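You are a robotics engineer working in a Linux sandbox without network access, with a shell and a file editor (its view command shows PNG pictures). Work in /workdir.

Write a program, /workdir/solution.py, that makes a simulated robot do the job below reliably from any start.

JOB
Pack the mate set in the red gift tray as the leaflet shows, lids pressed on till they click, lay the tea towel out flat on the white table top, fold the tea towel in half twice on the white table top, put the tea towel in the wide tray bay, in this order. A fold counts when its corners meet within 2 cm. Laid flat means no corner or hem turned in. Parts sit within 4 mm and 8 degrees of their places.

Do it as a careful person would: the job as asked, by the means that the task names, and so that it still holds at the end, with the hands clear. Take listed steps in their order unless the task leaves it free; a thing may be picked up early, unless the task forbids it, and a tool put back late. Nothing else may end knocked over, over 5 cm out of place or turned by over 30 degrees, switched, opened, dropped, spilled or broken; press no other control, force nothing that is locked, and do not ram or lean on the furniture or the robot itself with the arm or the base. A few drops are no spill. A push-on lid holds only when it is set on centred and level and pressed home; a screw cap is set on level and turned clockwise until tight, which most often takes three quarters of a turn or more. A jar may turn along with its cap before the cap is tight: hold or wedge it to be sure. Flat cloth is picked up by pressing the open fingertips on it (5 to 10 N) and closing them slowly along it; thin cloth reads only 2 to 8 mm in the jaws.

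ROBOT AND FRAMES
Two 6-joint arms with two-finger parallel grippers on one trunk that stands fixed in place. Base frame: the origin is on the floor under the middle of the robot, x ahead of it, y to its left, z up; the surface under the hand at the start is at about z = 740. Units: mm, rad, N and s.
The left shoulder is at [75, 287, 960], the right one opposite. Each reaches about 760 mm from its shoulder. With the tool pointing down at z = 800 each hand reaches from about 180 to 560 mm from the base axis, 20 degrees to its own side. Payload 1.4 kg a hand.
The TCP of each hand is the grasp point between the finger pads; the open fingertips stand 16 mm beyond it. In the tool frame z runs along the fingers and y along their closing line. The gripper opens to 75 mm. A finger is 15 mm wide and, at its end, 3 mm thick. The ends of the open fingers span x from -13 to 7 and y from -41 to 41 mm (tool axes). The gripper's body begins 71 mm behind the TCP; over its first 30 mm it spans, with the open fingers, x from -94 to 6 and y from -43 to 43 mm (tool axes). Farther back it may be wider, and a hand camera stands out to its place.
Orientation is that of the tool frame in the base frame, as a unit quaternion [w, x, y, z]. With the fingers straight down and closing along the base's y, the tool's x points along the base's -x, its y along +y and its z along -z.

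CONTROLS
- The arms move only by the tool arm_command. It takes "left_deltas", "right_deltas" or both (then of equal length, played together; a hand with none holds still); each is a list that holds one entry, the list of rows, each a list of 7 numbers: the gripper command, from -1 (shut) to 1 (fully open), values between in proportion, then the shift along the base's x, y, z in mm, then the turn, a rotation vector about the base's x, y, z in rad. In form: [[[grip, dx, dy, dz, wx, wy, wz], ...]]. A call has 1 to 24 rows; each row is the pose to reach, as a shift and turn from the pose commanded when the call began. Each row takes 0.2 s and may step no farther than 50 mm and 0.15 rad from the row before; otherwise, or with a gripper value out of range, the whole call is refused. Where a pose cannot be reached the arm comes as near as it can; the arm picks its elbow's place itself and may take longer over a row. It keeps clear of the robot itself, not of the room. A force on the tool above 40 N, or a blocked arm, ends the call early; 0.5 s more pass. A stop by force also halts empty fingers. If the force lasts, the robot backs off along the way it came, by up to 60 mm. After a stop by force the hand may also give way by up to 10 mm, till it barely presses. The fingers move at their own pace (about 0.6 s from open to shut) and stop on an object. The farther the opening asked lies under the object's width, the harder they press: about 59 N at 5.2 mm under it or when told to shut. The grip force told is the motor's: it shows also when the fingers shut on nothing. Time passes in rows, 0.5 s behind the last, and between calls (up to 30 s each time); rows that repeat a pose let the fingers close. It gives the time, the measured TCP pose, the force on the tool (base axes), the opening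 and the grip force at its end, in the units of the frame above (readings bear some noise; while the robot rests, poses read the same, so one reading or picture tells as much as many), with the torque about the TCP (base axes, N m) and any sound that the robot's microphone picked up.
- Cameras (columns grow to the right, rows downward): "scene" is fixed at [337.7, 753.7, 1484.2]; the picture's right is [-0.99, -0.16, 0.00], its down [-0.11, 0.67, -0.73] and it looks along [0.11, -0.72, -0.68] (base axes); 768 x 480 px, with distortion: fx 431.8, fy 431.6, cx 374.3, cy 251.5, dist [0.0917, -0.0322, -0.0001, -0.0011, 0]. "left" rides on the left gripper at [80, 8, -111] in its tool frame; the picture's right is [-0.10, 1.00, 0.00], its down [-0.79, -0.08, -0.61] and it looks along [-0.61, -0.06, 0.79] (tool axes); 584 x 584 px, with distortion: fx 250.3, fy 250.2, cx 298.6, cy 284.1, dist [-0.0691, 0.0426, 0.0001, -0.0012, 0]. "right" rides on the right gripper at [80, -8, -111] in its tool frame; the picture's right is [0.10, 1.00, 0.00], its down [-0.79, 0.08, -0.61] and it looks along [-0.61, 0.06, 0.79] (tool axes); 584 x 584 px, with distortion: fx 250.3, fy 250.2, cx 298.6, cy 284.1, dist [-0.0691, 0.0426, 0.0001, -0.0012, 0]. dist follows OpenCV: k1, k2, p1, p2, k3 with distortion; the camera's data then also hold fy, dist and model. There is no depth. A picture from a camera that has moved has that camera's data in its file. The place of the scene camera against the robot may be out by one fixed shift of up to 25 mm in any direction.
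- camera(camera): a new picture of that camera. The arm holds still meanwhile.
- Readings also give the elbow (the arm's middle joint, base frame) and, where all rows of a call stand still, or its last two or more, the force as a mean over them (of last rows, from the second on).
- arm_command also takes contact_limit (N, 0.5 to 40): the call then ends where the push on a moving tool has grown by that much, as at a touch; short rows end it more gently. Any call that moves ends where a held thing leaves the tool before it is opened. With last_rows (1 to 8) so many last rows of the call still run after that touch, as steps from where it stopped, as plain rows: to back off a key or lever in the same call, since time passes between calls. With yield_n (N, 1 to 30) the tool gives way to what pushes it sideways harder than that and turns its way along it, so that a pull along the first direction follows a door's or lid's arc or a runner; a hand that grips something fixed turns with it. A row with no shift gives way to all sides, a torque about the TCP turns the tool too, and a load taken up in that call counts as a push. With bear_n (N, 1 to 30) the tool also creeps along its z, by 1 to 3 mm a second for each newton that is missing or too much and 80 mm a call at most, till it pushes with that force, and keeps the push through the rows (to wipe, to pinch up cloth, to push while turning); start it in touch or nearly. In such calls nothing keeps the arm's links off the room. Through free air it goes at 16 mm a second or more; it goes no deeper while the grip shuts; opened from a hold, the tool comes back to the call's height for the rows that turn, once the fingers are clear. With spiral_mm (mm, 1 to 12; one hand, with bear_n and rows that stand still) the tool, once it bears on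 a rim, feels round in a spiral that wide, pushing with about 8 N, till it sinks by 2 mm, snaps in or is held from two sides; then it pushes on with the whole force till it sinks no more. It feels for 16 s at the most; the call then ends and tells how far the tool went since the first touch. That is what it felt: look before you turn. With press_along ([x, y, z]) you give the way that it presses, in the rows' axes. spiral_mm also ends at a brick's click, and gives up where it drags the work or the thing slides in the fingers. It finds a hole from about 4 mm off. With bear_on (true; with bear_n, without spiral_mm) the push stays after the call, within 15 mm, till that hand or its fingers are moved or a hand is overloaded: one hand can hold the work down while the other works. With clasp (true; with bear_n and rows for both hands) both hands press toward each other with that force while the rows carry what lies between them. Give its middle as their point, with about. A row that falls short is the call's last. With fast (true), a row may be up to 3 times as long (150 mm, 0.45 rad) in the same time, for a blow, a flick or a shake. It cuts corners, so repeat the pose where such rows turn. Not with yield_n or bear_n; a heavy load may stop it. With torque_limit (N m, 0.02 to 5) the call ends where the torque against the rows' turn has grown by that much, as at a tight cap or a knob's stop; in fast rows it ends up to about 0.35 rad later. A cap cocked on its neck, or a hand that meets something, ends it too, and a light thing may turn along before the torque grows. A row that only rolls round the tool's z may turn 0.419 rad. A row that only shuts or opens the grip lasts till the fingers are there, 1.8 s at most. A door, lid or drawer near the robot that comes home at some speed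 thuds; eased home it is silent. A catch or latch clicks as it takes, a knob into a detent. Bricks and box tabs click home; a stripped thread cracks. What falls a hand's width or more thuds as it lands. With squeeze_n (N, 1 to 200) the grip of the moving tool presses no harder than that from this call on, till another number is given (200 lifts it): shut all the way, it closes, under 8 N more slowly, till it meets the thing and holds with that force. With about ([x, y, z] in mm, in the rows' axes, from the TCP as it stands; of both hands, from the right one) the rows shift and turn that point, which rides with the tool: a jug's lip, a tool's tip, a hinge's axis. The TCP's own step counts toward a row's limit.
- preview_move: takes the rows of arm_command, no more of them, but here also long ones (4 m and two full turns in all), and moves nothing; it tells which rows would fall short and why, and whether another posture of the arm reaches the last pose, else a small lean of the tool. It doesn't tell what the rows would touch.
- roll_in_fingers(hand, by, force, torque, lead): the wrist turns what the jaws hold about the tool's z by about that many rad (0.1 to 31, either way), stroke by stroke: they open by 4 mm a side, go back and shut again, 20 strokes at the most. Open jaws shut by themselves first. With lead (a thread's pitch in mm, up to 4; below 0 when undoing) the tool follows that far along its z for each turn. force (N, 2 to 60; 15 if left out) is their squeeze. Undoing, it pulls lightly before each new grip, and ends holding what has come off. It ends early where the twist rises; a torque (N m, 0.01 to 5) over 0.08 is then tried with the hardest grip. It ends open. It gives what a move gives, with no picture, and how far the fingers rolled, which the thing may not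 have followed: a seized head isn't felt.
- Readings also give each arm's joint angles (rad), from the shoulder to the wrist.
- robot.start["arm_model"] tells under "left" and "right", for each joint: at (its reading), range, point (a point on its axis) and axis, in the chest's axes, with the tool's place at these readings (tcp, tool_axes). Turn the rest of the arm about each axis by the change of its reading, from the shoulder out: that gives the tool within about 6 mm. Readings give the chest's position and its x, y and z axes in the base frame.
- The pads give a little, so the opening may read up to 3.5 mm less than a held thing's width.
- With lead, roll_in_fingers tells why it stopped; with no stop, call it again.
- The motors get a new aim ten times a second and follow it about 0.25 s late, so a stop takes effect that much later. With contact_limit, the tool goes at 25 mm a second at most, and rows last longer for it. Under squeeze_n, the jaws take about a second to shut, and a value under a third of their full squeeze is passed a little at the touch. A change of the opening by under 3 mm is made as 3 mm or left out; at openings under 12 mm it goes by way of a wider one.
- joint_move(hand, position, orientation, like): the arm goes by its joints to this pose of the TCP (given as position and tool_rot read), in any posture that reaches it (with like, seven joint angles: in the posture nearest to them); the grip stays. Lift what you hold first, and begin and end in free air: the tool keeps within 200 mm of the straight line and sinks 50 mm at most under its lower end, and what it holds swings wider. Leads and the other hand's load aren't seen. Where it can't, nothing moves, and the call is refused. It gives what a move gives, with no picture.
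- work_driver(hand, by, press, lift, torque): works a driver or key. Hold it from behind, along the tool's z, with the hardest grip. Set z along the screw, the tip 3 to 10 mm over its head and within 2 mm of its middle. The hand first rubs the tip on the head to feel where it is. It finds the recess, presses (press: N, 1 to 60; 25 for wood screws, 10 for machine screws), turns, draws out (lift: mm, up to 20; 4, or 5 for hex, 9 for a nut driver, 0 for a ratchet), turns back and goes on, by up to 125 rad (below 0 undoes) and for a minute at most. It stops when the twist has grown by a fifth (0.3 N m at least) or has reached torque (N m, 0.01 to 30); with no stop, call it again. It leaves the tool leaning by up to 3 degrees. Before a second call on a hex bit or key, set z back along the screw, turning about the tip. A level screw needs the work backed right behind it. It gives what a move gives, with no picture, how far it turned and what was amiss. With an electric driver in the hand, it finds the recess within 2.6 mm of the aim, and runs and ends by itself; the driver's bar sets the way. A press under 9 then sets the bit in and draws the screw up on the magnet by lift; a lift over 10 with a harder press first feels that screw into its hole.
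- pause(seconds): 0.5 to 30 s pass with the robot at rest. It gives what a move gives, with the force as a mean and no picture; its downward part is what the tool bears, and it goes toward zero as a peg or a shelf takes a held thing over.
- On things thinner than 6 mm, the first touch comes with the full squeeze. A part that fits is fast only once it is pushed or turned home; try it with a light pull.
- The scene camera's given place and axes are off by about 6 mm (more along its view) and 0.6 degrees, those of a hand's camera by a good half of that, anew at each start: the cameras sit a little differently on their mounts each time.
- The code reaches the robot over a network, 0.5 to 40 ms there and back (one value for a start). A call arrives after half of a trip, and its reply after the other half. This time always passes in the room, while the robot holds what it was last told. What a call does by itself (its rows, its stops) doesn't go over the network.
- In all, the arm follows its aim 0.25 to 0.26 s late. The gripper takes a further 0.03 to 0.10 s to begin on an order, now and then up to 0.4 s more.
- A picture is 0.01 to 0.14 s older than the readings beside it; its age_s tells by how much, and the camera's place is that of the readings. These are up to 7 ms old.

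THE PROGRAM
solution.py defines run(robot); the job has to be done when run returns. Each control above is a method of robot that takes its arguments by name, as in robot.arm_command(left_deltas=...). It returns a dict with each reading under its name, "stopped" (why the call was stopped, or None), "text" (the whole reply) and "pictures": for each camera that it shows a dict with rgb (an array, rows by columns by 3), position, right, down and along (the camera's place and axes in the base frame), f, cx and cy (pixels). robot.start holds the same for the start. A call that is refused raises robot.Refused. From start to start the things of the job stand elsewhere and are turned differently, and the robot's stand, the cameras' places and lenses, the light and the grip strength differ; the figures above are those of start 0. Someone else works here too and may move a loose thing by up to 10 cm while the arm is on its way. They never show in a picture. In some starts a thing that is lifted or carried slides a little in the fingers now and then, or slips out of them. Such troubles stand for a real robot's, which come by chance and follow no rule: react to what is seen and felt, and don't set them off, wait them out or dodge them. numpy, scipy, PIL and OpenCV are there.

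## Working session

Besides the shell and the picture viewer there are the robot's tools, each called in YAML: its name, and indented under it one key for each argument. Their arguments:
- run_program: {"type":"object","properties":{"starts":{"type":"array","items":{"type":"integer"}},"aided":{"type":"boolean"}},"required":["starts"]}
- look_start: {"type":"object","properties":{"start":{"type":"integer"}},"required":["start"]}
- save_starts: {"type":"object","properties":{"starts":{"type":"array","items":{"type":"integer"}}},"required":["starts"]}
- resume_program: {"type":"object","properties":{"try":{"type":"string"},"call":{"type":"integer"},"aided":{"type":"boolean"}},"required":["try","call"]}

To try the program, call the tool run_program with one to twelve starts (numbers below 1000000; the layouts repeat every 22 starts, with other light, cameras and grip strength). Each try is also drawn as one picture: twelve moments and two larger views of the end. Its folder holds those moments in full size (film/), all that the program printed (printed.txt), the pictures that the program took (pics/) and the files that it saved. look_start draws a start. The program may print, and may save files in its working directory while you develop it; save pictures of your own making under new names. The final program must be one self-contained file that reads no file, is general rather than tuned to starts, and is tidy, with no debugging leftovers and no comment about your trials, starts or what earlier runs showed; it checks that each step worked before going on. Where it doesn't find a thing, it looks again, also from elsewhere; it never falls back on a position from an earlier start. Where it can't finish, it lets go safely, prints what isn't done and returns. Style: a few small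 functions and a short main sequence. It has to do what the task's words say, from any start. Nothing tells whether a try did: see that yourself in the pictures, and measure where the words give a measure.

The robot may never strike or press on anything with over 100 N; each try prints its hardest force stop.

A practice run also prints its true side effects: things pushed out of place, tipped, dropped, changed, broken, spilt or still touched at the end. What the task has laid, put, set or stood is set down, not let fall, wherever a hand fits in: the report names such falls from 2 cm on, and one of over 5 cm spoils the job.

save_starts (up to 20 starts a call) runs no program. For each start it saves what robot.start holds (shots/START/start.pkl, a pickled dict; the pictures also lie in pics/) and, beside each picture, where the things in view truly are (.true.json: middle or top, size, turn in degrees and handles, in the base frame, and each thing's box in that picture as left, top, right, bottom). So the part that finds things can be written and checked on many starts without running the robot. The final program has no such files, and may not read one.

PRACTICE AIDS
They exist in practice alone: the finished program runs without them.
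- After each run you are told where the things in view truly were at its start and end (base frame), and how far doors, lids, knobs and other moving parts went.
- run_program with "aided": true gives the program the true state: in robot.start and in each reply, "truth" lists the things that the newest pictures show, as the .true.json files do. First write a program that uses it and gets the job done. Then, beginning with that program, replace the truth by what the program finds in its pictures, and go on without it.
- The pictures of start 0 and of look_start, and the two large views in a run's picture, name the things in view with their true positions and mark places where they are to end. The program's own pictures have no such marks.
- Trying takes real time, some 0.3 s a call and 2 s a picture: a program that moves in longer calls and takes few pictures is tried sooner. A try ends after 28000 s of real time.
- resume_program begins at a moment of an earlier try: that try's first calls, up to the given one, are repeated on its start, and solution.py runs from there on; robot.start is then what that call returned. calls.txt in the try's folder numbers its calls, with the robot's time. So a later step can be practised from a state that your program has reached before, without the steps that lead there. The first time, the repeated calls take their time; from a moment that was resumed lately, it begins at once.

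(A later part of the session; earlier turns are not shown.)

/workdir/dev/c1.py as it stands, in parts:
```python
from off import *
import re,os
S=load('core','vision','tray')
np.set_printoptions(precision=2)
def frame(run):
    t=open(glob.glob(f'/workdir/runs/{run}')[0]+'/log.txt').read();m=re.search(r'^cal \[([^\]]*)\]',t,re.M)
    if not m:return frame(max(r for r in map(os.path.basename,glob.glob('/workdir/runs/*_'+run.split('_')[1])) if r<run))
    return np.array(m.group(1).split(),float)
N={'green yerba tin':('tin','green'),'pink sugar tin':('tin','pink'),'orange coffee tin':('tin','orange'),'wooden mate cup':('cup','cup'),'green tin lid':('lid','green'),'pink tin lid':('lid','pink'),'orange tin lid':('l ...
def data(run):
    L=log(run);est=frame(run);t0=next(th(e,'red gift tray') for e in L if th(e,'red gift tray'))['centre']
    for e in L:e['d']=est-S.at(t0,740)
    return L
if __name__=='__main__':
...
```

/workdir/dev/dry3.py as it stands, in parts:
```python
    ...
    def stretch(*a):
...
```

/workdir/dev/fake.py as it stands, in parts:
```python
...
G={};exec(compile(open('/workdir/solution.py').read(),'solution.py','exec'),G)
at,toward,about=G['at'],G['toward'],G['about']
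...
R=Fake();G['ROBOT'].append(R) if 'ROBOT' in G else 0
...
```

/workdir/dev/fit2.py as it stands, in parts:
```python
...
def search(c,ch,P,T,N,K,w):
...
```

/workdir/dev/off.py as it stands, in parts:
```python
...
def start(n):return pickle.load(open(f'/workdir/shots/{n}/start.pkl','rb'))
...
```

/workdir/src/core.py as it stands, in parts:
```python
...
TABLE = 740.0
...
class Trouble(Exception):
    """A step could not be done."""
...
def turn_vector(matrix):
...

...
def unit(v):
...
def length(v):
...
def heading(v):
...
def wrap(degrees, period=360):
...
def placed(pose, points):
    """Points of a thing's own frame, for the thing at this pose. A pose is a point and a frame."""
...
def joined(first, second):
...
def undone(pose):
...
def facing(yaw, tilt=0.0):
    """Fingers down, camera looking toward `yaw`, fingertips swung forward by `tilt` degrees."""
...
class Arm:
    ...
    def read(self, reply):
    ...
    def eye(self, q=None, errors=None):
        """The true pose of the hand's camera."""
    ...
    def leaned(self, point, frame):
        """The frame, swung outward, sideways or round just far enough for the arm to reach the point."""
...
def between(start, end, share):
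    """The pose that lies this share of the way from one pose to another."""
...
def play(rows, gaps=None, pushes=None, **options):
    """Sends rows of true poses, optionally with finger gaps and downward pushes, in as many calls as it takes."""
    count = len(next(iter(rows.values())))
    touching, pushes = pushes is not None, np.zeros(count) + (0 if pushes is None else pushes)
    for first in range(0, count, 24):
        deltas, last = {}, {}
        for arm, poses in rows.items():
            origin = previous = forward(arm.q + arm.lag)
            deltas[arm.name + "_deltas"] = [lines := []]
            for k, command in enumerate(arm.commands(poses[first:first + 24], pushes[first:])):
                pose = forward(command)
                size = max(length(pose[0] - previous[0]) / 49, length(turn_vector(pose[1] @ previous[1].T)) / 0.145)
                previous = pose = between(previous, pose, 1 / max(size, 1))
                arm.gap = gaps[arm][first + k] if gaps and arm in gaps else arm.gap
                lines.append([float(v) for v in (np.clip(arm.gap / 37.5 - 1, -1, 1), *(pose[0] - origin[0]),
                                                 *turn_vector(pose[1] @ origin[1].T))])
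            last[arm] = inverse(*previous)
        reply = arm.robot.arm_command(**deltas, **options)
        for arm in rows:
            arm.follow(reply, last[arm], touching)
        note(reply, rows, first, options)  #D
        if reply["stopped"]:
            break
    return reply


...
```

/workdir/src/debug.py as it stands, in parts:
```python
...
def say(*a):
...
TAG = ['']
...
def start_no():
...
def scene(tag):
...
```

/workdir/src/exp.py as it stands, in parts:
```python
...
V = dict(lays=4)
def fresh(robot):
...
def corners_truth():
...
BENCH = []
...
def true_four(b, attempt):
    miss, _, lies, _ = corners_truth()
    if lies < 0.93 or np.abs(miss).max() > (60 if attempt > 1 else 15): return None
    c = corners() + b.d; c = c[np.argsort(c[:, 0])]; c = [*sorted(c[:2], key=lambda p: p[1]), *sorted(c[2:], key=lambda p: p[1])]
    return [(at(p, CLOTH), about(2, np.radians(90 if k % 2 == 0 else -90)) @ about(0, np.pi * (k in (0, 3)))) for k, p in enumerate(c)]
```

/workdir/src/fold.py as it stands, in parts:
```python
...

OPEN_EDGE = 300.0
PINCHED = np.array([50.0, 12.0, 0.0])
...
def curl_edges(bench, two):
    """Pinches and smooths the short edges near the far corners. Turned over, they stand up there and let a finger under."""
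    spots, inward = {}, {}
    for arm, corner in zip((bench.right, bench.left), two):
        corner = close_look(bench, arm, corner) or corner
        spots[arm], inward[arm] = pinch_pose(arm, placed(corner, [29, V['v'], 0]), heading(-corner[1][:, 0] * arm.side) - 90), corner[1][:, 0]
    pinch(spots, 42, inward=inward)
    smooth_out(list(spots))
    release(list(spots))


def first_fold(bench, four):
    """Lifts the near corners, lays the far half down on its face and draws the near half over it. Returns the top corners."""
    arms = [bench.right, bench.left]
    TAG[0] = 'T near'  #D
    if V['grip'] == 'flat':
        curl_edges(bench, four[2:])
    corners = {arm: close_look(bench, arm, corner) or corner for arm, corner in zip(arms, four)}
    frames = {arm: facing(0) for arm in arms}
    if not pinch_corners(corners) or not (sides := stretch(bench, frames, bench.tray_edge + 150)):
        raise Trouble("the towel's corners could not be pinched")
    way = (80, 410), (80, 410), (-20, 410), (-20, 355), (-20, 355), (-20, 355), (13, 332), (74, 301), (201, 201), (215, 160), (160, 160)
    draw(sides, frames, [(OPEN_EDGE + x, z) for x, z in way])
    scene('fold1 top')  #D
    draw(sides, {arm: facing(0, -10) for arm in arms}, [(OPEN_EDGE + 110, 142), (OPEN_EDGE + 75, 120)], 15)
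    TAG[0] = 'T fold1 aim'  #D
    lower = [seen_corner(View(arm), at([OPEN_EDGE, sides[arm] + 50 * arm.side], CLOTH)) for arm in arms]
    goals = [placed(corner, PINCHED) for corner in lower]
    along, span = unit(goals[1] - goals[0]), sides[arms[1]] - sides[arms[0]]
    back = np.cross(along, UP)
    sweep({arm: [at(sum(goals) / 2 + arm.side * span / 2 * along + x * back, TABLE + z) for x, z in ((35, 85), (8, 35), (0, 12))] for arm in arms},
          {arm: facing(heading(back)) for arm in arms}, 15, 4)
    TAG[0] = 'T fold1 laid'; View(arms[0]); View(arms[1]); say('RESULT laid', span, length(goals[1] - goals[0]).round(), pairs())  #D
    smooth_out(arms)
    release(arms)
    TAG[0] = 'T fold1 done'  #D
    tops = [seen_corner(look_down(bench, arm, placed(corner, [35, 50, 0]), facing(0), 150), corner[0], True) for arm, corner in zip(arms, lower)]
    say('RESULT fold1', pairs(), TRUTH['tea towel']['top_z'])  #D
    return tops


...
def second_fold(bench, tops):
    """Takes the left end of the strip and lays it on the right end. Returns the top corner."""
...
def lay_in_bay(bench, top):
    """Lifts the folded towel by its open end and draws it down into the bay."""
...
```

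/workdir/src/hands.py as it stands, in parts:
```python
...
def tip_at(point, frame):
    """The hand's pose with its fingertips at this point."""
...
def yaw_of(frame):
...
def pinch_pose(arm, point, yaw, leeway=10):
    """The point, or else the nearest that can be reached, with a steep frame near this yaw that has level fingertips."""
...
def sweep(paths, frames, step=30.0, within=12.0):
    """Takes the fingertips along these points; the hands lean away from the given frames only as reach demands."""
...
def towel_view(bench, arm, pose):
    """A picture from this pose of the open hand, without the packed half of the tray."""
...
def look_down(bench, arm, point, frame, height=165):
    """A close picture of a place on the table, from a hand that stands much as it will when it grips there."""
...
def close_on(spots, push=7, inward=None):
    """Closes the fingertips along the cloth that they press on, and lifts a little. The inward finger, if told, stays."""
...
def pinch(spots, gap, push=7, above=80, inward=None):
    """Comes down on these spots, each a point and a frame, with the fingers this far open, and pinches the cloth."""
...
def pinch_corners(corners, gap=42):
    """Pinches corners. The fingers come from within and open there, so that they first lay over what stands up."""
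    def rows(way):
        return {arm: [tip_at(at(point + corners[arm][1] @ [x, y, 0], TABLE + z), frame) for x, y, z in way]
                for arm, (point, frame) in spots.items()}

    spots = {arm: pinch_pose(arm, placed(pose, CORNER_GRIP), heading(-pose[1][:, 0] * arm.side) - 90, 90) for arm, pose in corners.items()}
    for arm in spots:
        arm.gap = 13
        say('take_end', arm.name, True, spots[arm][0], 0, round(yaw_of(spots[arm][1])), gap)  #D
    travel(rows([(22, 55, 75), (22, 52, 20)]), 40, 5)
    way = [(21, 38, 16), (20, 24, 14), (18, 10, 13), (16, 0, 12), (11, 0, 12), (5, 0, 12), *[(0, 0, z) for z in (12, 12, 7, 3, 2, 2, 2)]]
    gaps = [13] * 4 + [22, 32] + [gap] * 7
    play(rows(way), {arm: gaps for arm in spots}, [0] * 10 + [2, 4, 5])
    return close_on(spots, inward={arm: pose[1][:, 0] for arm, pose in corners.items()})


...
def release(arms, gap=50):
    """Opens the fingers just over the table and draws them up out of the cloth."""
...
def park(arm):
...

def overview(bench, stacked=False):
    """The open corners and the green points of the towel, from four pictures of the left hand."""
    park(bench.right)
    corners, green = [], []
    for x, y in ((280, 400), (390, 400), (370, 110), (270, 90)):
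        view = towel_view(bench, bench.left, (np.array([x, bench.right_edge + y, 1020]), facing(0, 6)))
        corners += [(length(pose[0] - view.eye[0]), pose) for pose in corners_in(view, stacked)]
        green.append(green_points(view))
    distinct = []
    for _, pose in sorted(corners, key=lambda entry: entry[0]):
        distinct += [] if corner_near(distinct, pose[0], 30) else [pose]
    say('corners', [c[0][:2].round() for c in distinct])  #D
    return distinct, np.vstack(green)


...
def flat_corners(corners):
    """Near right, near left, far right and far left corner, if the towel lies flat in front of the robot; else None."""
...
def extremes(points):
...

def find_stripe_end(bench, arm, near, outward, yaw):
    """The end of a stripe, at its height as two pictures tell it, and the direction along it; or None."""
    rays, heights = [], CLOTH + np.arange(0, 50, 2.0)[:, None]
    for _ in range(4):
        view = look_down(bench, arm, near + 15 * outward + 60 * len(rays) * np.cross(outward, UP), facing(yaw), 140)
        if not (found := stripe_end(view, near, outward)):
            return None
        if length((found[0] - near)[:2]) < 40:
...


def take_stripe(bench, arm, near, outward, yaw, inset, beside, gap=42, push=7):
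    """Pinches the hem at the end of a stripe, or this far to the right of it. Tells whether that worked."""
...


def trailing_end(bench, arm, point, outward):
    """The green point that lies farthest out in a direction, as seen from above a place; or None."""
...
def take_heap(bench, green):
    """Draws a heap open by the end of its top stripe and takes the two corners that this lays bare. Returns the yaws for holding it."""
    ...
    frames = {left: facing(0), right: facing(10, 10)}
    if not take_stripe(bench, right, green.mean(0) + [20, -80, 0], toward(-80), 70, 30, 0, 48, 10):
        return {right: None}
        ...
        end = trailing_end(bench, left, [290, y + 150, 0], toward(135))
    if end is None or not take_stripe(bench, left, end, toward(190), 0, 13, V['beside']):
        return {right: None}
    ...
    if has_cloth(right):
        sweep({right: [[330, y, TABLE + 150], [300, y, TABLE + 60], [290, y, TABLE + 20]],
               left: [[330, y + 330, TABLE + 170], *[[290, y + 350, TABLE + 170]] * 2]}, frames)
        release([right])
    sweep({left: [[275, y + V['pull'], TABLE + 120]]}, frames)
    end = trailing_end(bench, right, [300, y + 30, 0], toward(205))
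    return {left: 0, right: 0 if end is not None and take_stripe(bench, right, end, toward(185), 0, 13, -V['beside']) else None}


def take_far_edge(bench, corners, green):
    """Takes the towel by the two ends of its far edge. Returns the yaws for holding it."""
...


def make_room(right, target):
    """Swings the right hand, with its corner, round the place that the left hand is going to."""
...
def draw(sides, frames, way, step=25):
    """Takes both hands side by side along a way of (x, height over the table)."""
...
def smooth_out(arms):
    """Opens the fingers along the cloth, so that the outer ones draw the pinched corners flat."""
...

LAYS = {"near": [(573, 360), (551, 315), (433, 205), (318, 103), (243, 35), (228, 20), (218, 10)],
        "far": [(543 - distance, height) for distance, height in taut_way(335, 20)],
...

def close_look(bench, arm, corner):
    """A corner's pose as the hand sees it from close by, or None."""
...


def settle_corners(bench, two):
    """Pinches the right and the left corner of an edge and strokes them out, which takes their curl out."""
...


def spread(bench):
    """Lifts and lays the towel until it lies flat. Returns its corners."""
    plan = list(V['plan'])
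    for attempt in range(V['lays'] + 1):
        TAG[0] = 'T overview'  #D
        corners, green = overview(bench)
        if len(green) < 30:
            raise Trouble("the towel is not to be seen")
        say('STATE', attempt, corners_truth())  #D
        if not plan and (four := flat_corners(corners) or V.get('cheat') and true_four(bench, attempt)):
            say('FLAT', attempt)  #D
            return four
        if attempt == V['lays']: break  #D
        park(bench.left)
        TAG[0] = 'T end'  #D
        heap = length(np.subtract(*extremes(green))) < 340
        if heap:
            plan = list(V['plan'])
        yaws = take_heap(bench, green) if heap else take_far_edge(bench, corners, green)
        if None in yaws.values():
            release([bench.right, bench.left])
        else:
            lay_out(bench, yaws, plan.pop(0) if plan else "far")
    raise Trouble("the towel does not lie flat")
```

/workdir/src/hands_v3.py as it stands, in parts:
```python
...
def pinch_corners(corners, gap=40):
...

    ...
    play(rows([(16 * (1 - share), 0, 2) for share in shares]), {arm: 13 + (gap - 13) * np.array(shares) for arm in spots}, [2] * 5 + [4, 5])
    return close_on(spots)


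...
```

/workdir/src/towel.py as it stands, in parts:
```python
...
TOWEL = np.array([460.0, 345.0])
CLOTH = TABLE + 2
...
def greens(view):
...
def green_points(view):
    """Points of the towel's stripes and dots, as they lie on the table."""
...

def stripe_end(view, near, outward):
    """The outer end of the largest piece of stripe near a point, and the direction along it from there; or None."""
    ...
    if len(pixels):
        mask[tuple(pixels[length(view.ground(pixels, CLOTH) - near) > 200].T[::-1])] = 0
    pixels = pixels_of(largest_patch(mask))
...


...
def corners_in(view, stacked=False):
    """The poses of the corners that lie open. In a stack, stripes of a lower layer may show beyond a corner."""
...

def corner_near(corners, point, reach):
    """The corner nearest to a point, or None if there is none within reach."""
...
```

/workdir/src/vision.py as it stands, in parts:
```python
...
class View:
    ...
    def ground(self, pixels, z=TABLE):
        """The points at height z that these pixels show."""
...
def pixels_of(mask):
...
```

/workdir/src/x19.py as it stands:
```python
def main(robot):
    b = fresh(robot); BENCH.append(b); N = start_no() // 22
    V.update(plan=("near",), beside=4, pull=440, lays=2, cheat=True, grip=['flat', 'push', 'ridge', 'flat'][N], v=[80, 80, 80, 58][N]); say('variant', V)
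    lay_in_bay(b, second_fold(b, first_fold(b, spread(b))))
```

View /workdir/v/a.png

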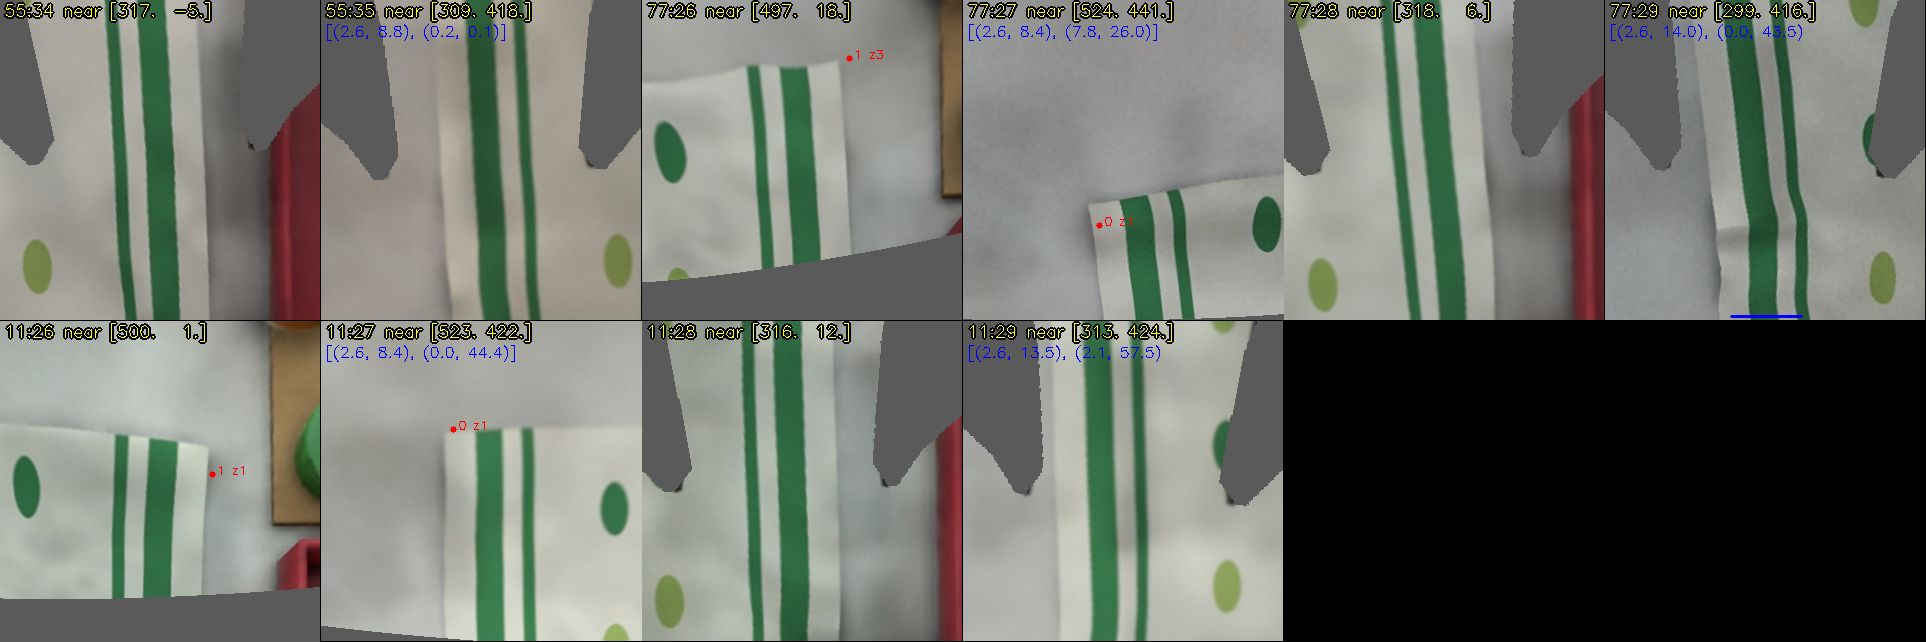

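```bash
cd /workdir && cp src/hands.py src/hands_v4.py && cp src/fold.py src/fold_v4.py && python3 - <<'EOF'
import re
def sub(path, old, new, n=1):
    s=open(path).read(); assert s.count(old)>=1,(path,old[:60]); open(path,'w').write(s.replace(old,new) if n==0 else s.replace(old,new,n))
def fn(path, name, new):
    s=open(path).read(); m=re.search(rf'^def {name}\(.*?(?=^\S|\Z)', s[0:], re.S|re.M); 
    m=re.search(rf'^def {name}\(.*?\n(?=\n\n\S|\Z)', s, re.S|re.M); assert m,name
    open(path,'w').write(s[:m.start()]+new.lstrip('\n')+s[m.end()+(0 if new else 2):])
open('dev/ed.py','w').write('''import re,os
os.chdir('/workdir/src')
def sub(path, old, new, n=1):
    s=open(path).read(); assert s.count(old)>=1,(path,old[:60]); open(path,'w').write(s.replace(old,new) if n==0 else s.replace(old,new,n))
def fn(path, name, new):
    s=open(path).read(); m=re.search(rf'^def {name}\\(.*?\\n(?=\\n\\n\\S|\\Z)', s, re.S|re.M); assert m,name
    open(path,'w').write(s[:m.start()]+new.lstrip('\\n')+s[m.end()+(0 if new else 2):])
''')
sub('src/core.py',"size = max(length(pose[0] - previous[0]) / 49, length(turn_vector(pose[1] @ previous[1].T)) / 0.145)\n                previous = pose = between(previous, pose, 1 / max(size, 1))",
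 "size = max(length(pose[0] - previous[0]) / 49, length(turn_vector(pose[1] @ previous[1].T)) / 0.145)\n                previous = pose = between(previous, pose, 1 / max(size / (3 if options.get(\"fast\") else 1), 1))")
T='src/towel.py'
sub(T,"def stripe_end(view, near, outward):","def stripe_end(view, near, outward, reach):"); sub(T,"- near) > 200]","- near) > reach]")
sub(T,"def corner_near(",'''def hem_shows(view, corner):
    """Tells whether the wide stripe runs right up to where this corner's hem should be."""
    x, y, _ = placed(undone(corner), view.ground(pixels_of(greens(view)), CLOTH)).T
    stripe = y[(np.abs(x - 27) < 14) & (np.abs(y - 20) < 45)]
    say('hem', corner[0][:2], len(stripe) and np.percentile(stripe, 3).round(1))  #D
    return len(stripe) > 20 and np.percentile(stripe, 3) < 15


def corner_near(''')
H='src/hands.py'
fn(H,'overview','''
def overview(bench):
    """The open corners, those with a turned hem, and the green points of the towel, from four pictures of the left hand."""
    park(bench.right)
    seen, green = [], []
    for x, y in ((280, 400), (390, 400), (370, 110), (270, 90)):
        view = towel_view(bench, bench.left, (np.array([x, bench.right_edge + y, 1020]), facing(0, 6)))
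        seen += [(length(pose[0] - view.eye[0]), pose, hem_shows(view, pose)) for pose in corners_in(view)]
        green.append(green_points(view))
    corners, turned = [], []
    for _, pose, is_open in sorted(seen, key=lambda entry: entry[0]):
        if not corner_near(corners + turned, pose[0], 30):
            (corners if is_open else turned).append(pose)
    say('corners', [c[0][:2].round() for c in corners])  #D
    say('turned', [c[0][:2].round() for c in turned])  #D
    return corners, turned, np.vstack(green)
''')
sub(H,"return close_on(spots, inward={arm: pose[1][:, 0] for arm, pose in corners.items()})","return close_on(spots)")
fn(H,'take_end','''
def take_corner(bench, arm, end, outward):
    """Pinches the corner, or else the end of the stripe, at one end of a long edge. Returns the yaw for holding it, or None."""
    for attempt in range(3):
        view = look_down(bench, arm, end - 25 * outward, pinch_pose(arm, end - 15 * outward, 0, 90)[1], 140)
        corner = corner_near(corners_in(view), end, 60)
        if not corner or corner[1][:, 0] @ outward > -0.2 or not hem_shows(view, corner):
            break
        if pinch_corners({arm: joined(corner, (np.array([2, 5, 0]) * attempt, np.eye(3)))}, 44 + 5 * attempt):
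            return wrap(yaw_of(arm.frame) - heading(-corner[1][:, 0] * arm.side) + 90)
        release([arm])
    return take_stripe(bench, arm, end, unit(outward * [2.5, 1, 0]), 0, reach=90)
''')
sub(H,"def find_stripe_end(bench, arm, near, outward, yaw):","def find_stripe_end(bench, arm, near, outward, yaw, reach):"); sub(H,"stripe_end(view, near, outward)","stripe_end(view, near, outward, reach)")
fn(H,'take_stripe','''
def take_stripe(bench, arm, near, outward, yaw, inset=13, gap=42, push=7, reach=200):
    """Pinches the hem at the end of a stripe. Returns the yaw for holding it, or None."""
    for attempt in range(4):
        if found := find_stripe_end(bench, arm, near, outward, yaw, reach):
            near, inward = found
            aligned = heading(inward * (-1 if outward[0] > 0.5 else 1))
            point = near + (inset + 6 * attempt - 0.3 * (near[2] - CLOTH)) * inward + 4 * (gap < 45) * toward(aligned - 90 * arm.side)
            spot = pinch_pose(arm, at(np.maximum(point, [0, bench.tray_edge + 40, 0]), CLOTH), aligned, 90)
            say('take_end', arm.name, False, spot[0], 0, round(yaw_of(spot[1])), gap)  #D
            if pinch({arm: spot}, gap, push, above=110):
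                return float(np.clip(wrap(yaw_of(arm.frame) - aligned), -60, 60))
            release([arm])
    return None
''')
sub(H,"if not take_stripe(bench, right, green.mean(0) + [20, -80, 0], toward(-80), 70, 30, 0, 48, 10):","if take_stripe(bench, right, green.mean(0) + [20, -80, 0], toward(-80), 70, 30, 48, 10) is None:")
sub(H,"if end is None or not take_stripe(bench, left, end, toward(190), 0, 13, V['beside']):","if end is None or take_stripe(bench, left, end, toward(190), 0) is None:")
sub(H,"""        sweep({right: [[330, y, TABLE + 150], [300, y, TABLE + 60], [290, y, TABLE + 20]],
               left: [[330, y + 330, TABLE + 170], *[[290, y + 350, TABLE + 170]] * 2]}, frames)""","""        sweep({right: [[380, y, TABLE + 150], [355, y, TABLE + 60], [345, y, TABLE + 20]],
               left: [[370, y + 330, TABLE + 170], *[[345, y + 350, TABLE + 170]] * 2]}, frames)""")
sub(H,"""    sweep({left: [[275, y + V['pull'], TABLE + 120]]}, frames)
    end = trailing_end(bench, right, [300, y + 30, 0], toward(205))
    return {left: 0, right: 0 if end is not None and take_stripe(bench, right, end, toward(185), 0, 13, -V['beside']) else None}""","""    sweep({left: [[335, y + 440, TABLE + 120]]}, frames)
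    end = trailing_end(bench, right, [330, y + 50, 0], toward(205))
    return {left: 0, right: None if end is None else take_stripe(bench, right, end, toward(185), 0)}""")
fn(H,'take_far_edge','''
def edge_ends(green, corners, how):
    """The right and the left end of the near or the far edge, each with its outward direction."""
    outwards = [toward(side * (45 if how == "far" else 135)) for side in (-1, 1)]
    points = np.vstack([green, *(corner[0] for corner in corners)])
    return [(points[(points @ outward).argmax()], outward) for outward in outwards]


def take_edge(bench, ends):
    """Takes the towel by the two ends of an edge. Returns the yaws for holding it."""
    left, right = bench.left, bench.right
    if (yaw := take_corner(bench, right, *ends[0])) is None:
        return {right: None}
    make_room(right, ends[1][0])
    return {right: yaw, left: take_corner(bench, left, *ends[1])}
''')
s=open(H).read(); a=s.index('LAYS = {'); b=s.index('def close_look'); 
s=s[:a]+'''def swing_down(sides, frames, way):
    """Lets the towel hang over the first point of a way and takes it down the rest so quickly that its hem trails as it lands."""
    draw(sides, frames, [(380, 375), (way[0][0], 375), *[way[0]] * 4], 20)
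    scene('hang')  #D
    poses = {arm: [tip_at(np.array([x, y, TABLE + z]), frames[arm]) for x, z in way[1:]] for arm, y in sides.items()}
    play({arm: [tip_at(np.array([x, sides[arm], TABLE + z]), arm.leaned(*pose)) for (x, z), pose in zip(way[1:], poses[arm])]
          for arm in sides}, fast=True)


LANDING = (326, 350), (232, 318), (218, 215), (180, 170), (128, 143), (86, 105), (55, 85), (35, 58), (20, 40), (5, 21), (0, 10)


def lay_out(bench, yaws, how):
    """Lets the towel hang from both hands and lays it down, drawing its near edge near or its far edge far."""
    frames = {arm: facing(yaw, 16 * (how == "far") * np.cos(np.radians(yaw))) for arm, yaw in yaws.items()}
    if sides := stretch(bench, frames, bench.right_edge + 45):
        way = [(545 - distance if how == "far" else 218 + distance, height) for distance, height in LANDING]
        swing_down(sides, frames, way[:-2])
        draw(sides, {arm: pinch_pose(arm, at([way[-1][0], sides[arm]], CLOTH), yaw)[1] for arm, yaw in yaws.items()}, way[-2:])
        scene('lay ' + how)  #D
        if sides[bench.left] - sides[bench.right] < TOWEL[0] and all(abs(yaw) < 35 for yaw in yaws.values()):
            smooth_out(list(frames))
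    release(list(frames))


'''+s[b:]; open(H,'w').write(s)
fn(H,'settle_corners','')
fn(H,'spread','''
def spread(bench):
    """Lifts and lays the towel until it lies flat. Returns its corners."""
    done = []
    for attempt in range(V['lays'] + 1):
        TAG[0] = 'T overview'  #D
        corners, turned, green = overview(bench)
        if len(green) < 30:
            raise Trouble("the towel is not to be seen")
        say('STATE', attempt, corners_truth(), done)  #D
        if four := flat_corners(corners) or V.get('cheat') and true_four(bench, attempt):
            say('FLAT', attempt, bool(flat_corners(corners)))  #D
            return four
        if attempt == V['lays']: break  #D
        park(bench.left)
        TAG[0] = 'T end'  #D

        def promise(how):
            marks = [2 if corner_near(corners, end, 45) else 0 if corner_near(turned, end, 60) else 1 for end, _ in edge_ends(green, corners, how)]
            return min(marks) - 1.2 * (done[-1:] == [how]) - done[-2:].count(how) / 2

        heap = length(np.subtract(*extremes(green))) < 340
        done.append("near" if heap else max(("far", "near"), key=promise))
        yaws = take_heap(bench, green) if heap else take_edge(bench, edge_ends(green, corners, done[-1]))
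        if None in yaws.values():
            release([bench.right, bench.left])
        else:
            lay_out(bench, yaws, done[-1])
    raise Trouble("the towel does not lie flat")
''')
F='src/fold.py'
s=open(F).read(); a=s.index("    corners = {arm: close_look(bench, arm, corner) or corner for arm, corner in zip(arms, four)}"); b=s.index("    TAG[0] = 'T fold1 aim'")
s=s[:a]+'''    yaws = take_edge(bench, [(corner[0], toward(angle)) for corner, angle in zip(four, (-135, 135))])
    frames = {arm: facing(0) for arm in arms}
    if None in yaws.values() or not (sides := stretch(bench, frames, bench.tray_edge + 150)):
        raise Trouble("the towel's corners could not be pinched")
    swing_down(sides, frames, [(212, 352), (297, 324), (320, 240), (387, 205), (420, 172), (440, 150)])
    scene('fold1 top')  #D
    draw(sides, {arm: facing(0, -6) for arm in arms}, [(405, 135), (375, 115)], 15)
'''+s[b:]
s=s.replace("OPEN_EDGE = 300.0","OPEN_EDGE = 295.0").replace("((35, 85), (8, 35), (0, 12))","((35, 75), (8, 35), (0, 12))").replace("    pinch(spots, 42, inward=inward)\n","    pinch(spots, 44, inward=inward)\n")
open(F,'w').write(s)
open('src/x20.py','w').write('''def main(robot):
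    b = fresh(robot); BENCH.append(b); N = start_no() // 22
    V.update(lays=3, cheat=True, grip=['flat', 'push', 'flat', 'ridge'][N], v=[80, 80, 40, 80][N]); say('variant', V)
    lay_in_bay(b, second_fold(b, first_fold(b, spread(b))))
''')
sub('src/exp.py',"np.abs(miss).max() > (60 if attempt > 1 else 15)","np.abs(miss).max() > (30 if attempt > 2 else 15)")
EOF
python3 build.py core vision tray towel hands fold debug exp x20 && cd dev && cat > dry4.py <<'EOF'
from fake import *
G['BENCH'].append(b)
G['V'].update(lays=2,cheat=False,grip='flat',v=40);G['TAG'][0]='T'
old=G['flat_corners'];G['flat_corners']=lambda c:None
try:G['spread'](b)
except G['Trouble'] as e:print(e,R.t)
G['flat_corners']=old
G['take_heap'](b,np.array([[300.,150,742],[450,150,742]]));G['release']([b.left,b.right])
exec(open('/workdir/dev/dry3.py').read().split('\n',2)[2])
EOF
python3 dry4.py; grep -E "STATE|turned" /tmp/log.txt | head; grep -B1 -A3 fast /tmp/log.txt | head -20
```

```text
the towel does not lie flat 136.00000000000003
[array([207.8, -69.9, 742. ]), array([208.2, 390.2, 742. ]), array([551.8, -70.2, 742. ]), array([553.8, 389.6, 742. ])] 221.90000000000015
[array([300.3, -77.9, 745. ]), array([295., 589., 742.])] 307.0999999999999
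[300.1 -77.7 745. ] 349.49999999999983
392.5999999999997 272
[array([207.7, -69.9, 742. ]), array([208.3, 390.1, 742. ]), array([554.1, -69.6, 742. ]), array([552.7, 390.1, 742. ])] 400.6999999999997
[array([300.3, -77.9, 745. ]), array([295. , 590.6, 742. ])] 462.69999999999953
[300.2 -77.7 745. ] 503.29999999999956
543.8999999999992 379
turned []
STATE 0 (array([-5., -6., -4., -4., -6., -5.]), array([742., 742., 742., 742.]), 1, 745) []
turned []
STATE 1 (array([-5., -6., -4., -4., -6., -5.]), array([742., 742., 742., 742.]), 1, 745) ['far']
turned []
STATE 2 (array([-5., -6., -4., -4., -6., -5.]), array([742., 742., 742., 742.]), 1, 745) ['far', 'near']
turned []
STATE 0 (array([-5., -6., -4., -4., -6., -5.]), array([742., 742., 742., 742.]), 1, 745) []
turned []
STATE 0 (array([-5., -6., -4., -4., -6., -5.]), array([742., 742., 742., 742.]), 1, 745) []
PIC 6 scene hang [[208, -70, 742], [208, 390, 742], [553, 390, 742], [553, -70, 742]] 1 745
  t59.5 r2 r n8 [526.5 -25.5 797.4] e [ 0.5 -2.8 -4.7] [ 0.6 -0.1  0.3] F [ 0.  -0.2  0.3] op 2 {'fast': True} 
  t59.5 r2 l n8 [527.3 540.7 797.3] e [-1.9 -4.4 -1.3] [0.2 0.6 0.3] F [-1.1  1.  -0.7] op 2 {'fast': True} 
    >> ['']
  t60.8 r2 r n4 [544.9 -25.  767.5] e [3.9 2.2 4.3] [ 0.4 -0.8  0.1] F [ 0.  -0.2  0.3] op 2  
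  t60.8 r2 l n4 [546.1 540.7 767.4] e [ 3.   1.3 -0.1] [ 0.3 -0.8  0. ] F [-1.1  1.  -0.7] op 2  
--
PIC 14 scene hang [[208, -70, 742], [208, 390, 742], [553, 390, 742], [553, -70, 742]] 1 745
  t121.6 r4 r n8 [235.3 -23.6 797.2] e [-1.7 -2.4 10. ] [ 0.4 -0.2 -0.5] F [ 0.  -0.2  0.3] op 2 {'fast': True} 
  t121.6 r4 l n8 [238. 544. 796.] e [-4.4 -3.9  6. ] [-0.1 -0.7 -0.5] F [-1.1  1.  -0.7] op 2 {'fast': True} 
    >> ['']
  t122.9 r4 r n4 [218.1 -25.  767.5] e [-4.3 -0.6 -3. ] [-0.3  0.  -0.2] F [ 0.  -0.2  0.3] op 2  
  t122.9 r4 l n4 [218. 544. 766.] e [-1.7  0.7  0.7] [ 0.4  0.5 -0. ] F [-1.1  1.  -0.7] op 2  
--
PIC 39 scene hang [[300, -78, 742], [300, 382, 742], [645, 382, 742], [645, -78, 742]] 1 745
  t289.7 r8 r n5 [445.6 -29.  906.5] e [ 5.  -0.3  1.1] [ 1.  -1.   0.3] F [ 0.  -0.2  0.3] op 2 {'fast': True} 
  t289.7 r8 l n5 [443.  538.6 906.1] e [ 2.7 -2.9  0.4] [ 0.4 -0.5  0.3] F [-1.1  1.  -0.7] op 2 {'fast': True} 
    >> ['']
PIC 40 scene fold1 top [[300, -78, 742], [300, 382, 742], [645, 382, 742], [645, -78, 742]] 1 745
  t291.8 r8 r n8 [369.7 -28.  871.6] e [-4.5  2.7  6.8] [ 0.5 -0.2 -0.2] F [ 0.  -0.2  0.3] op 2  
```

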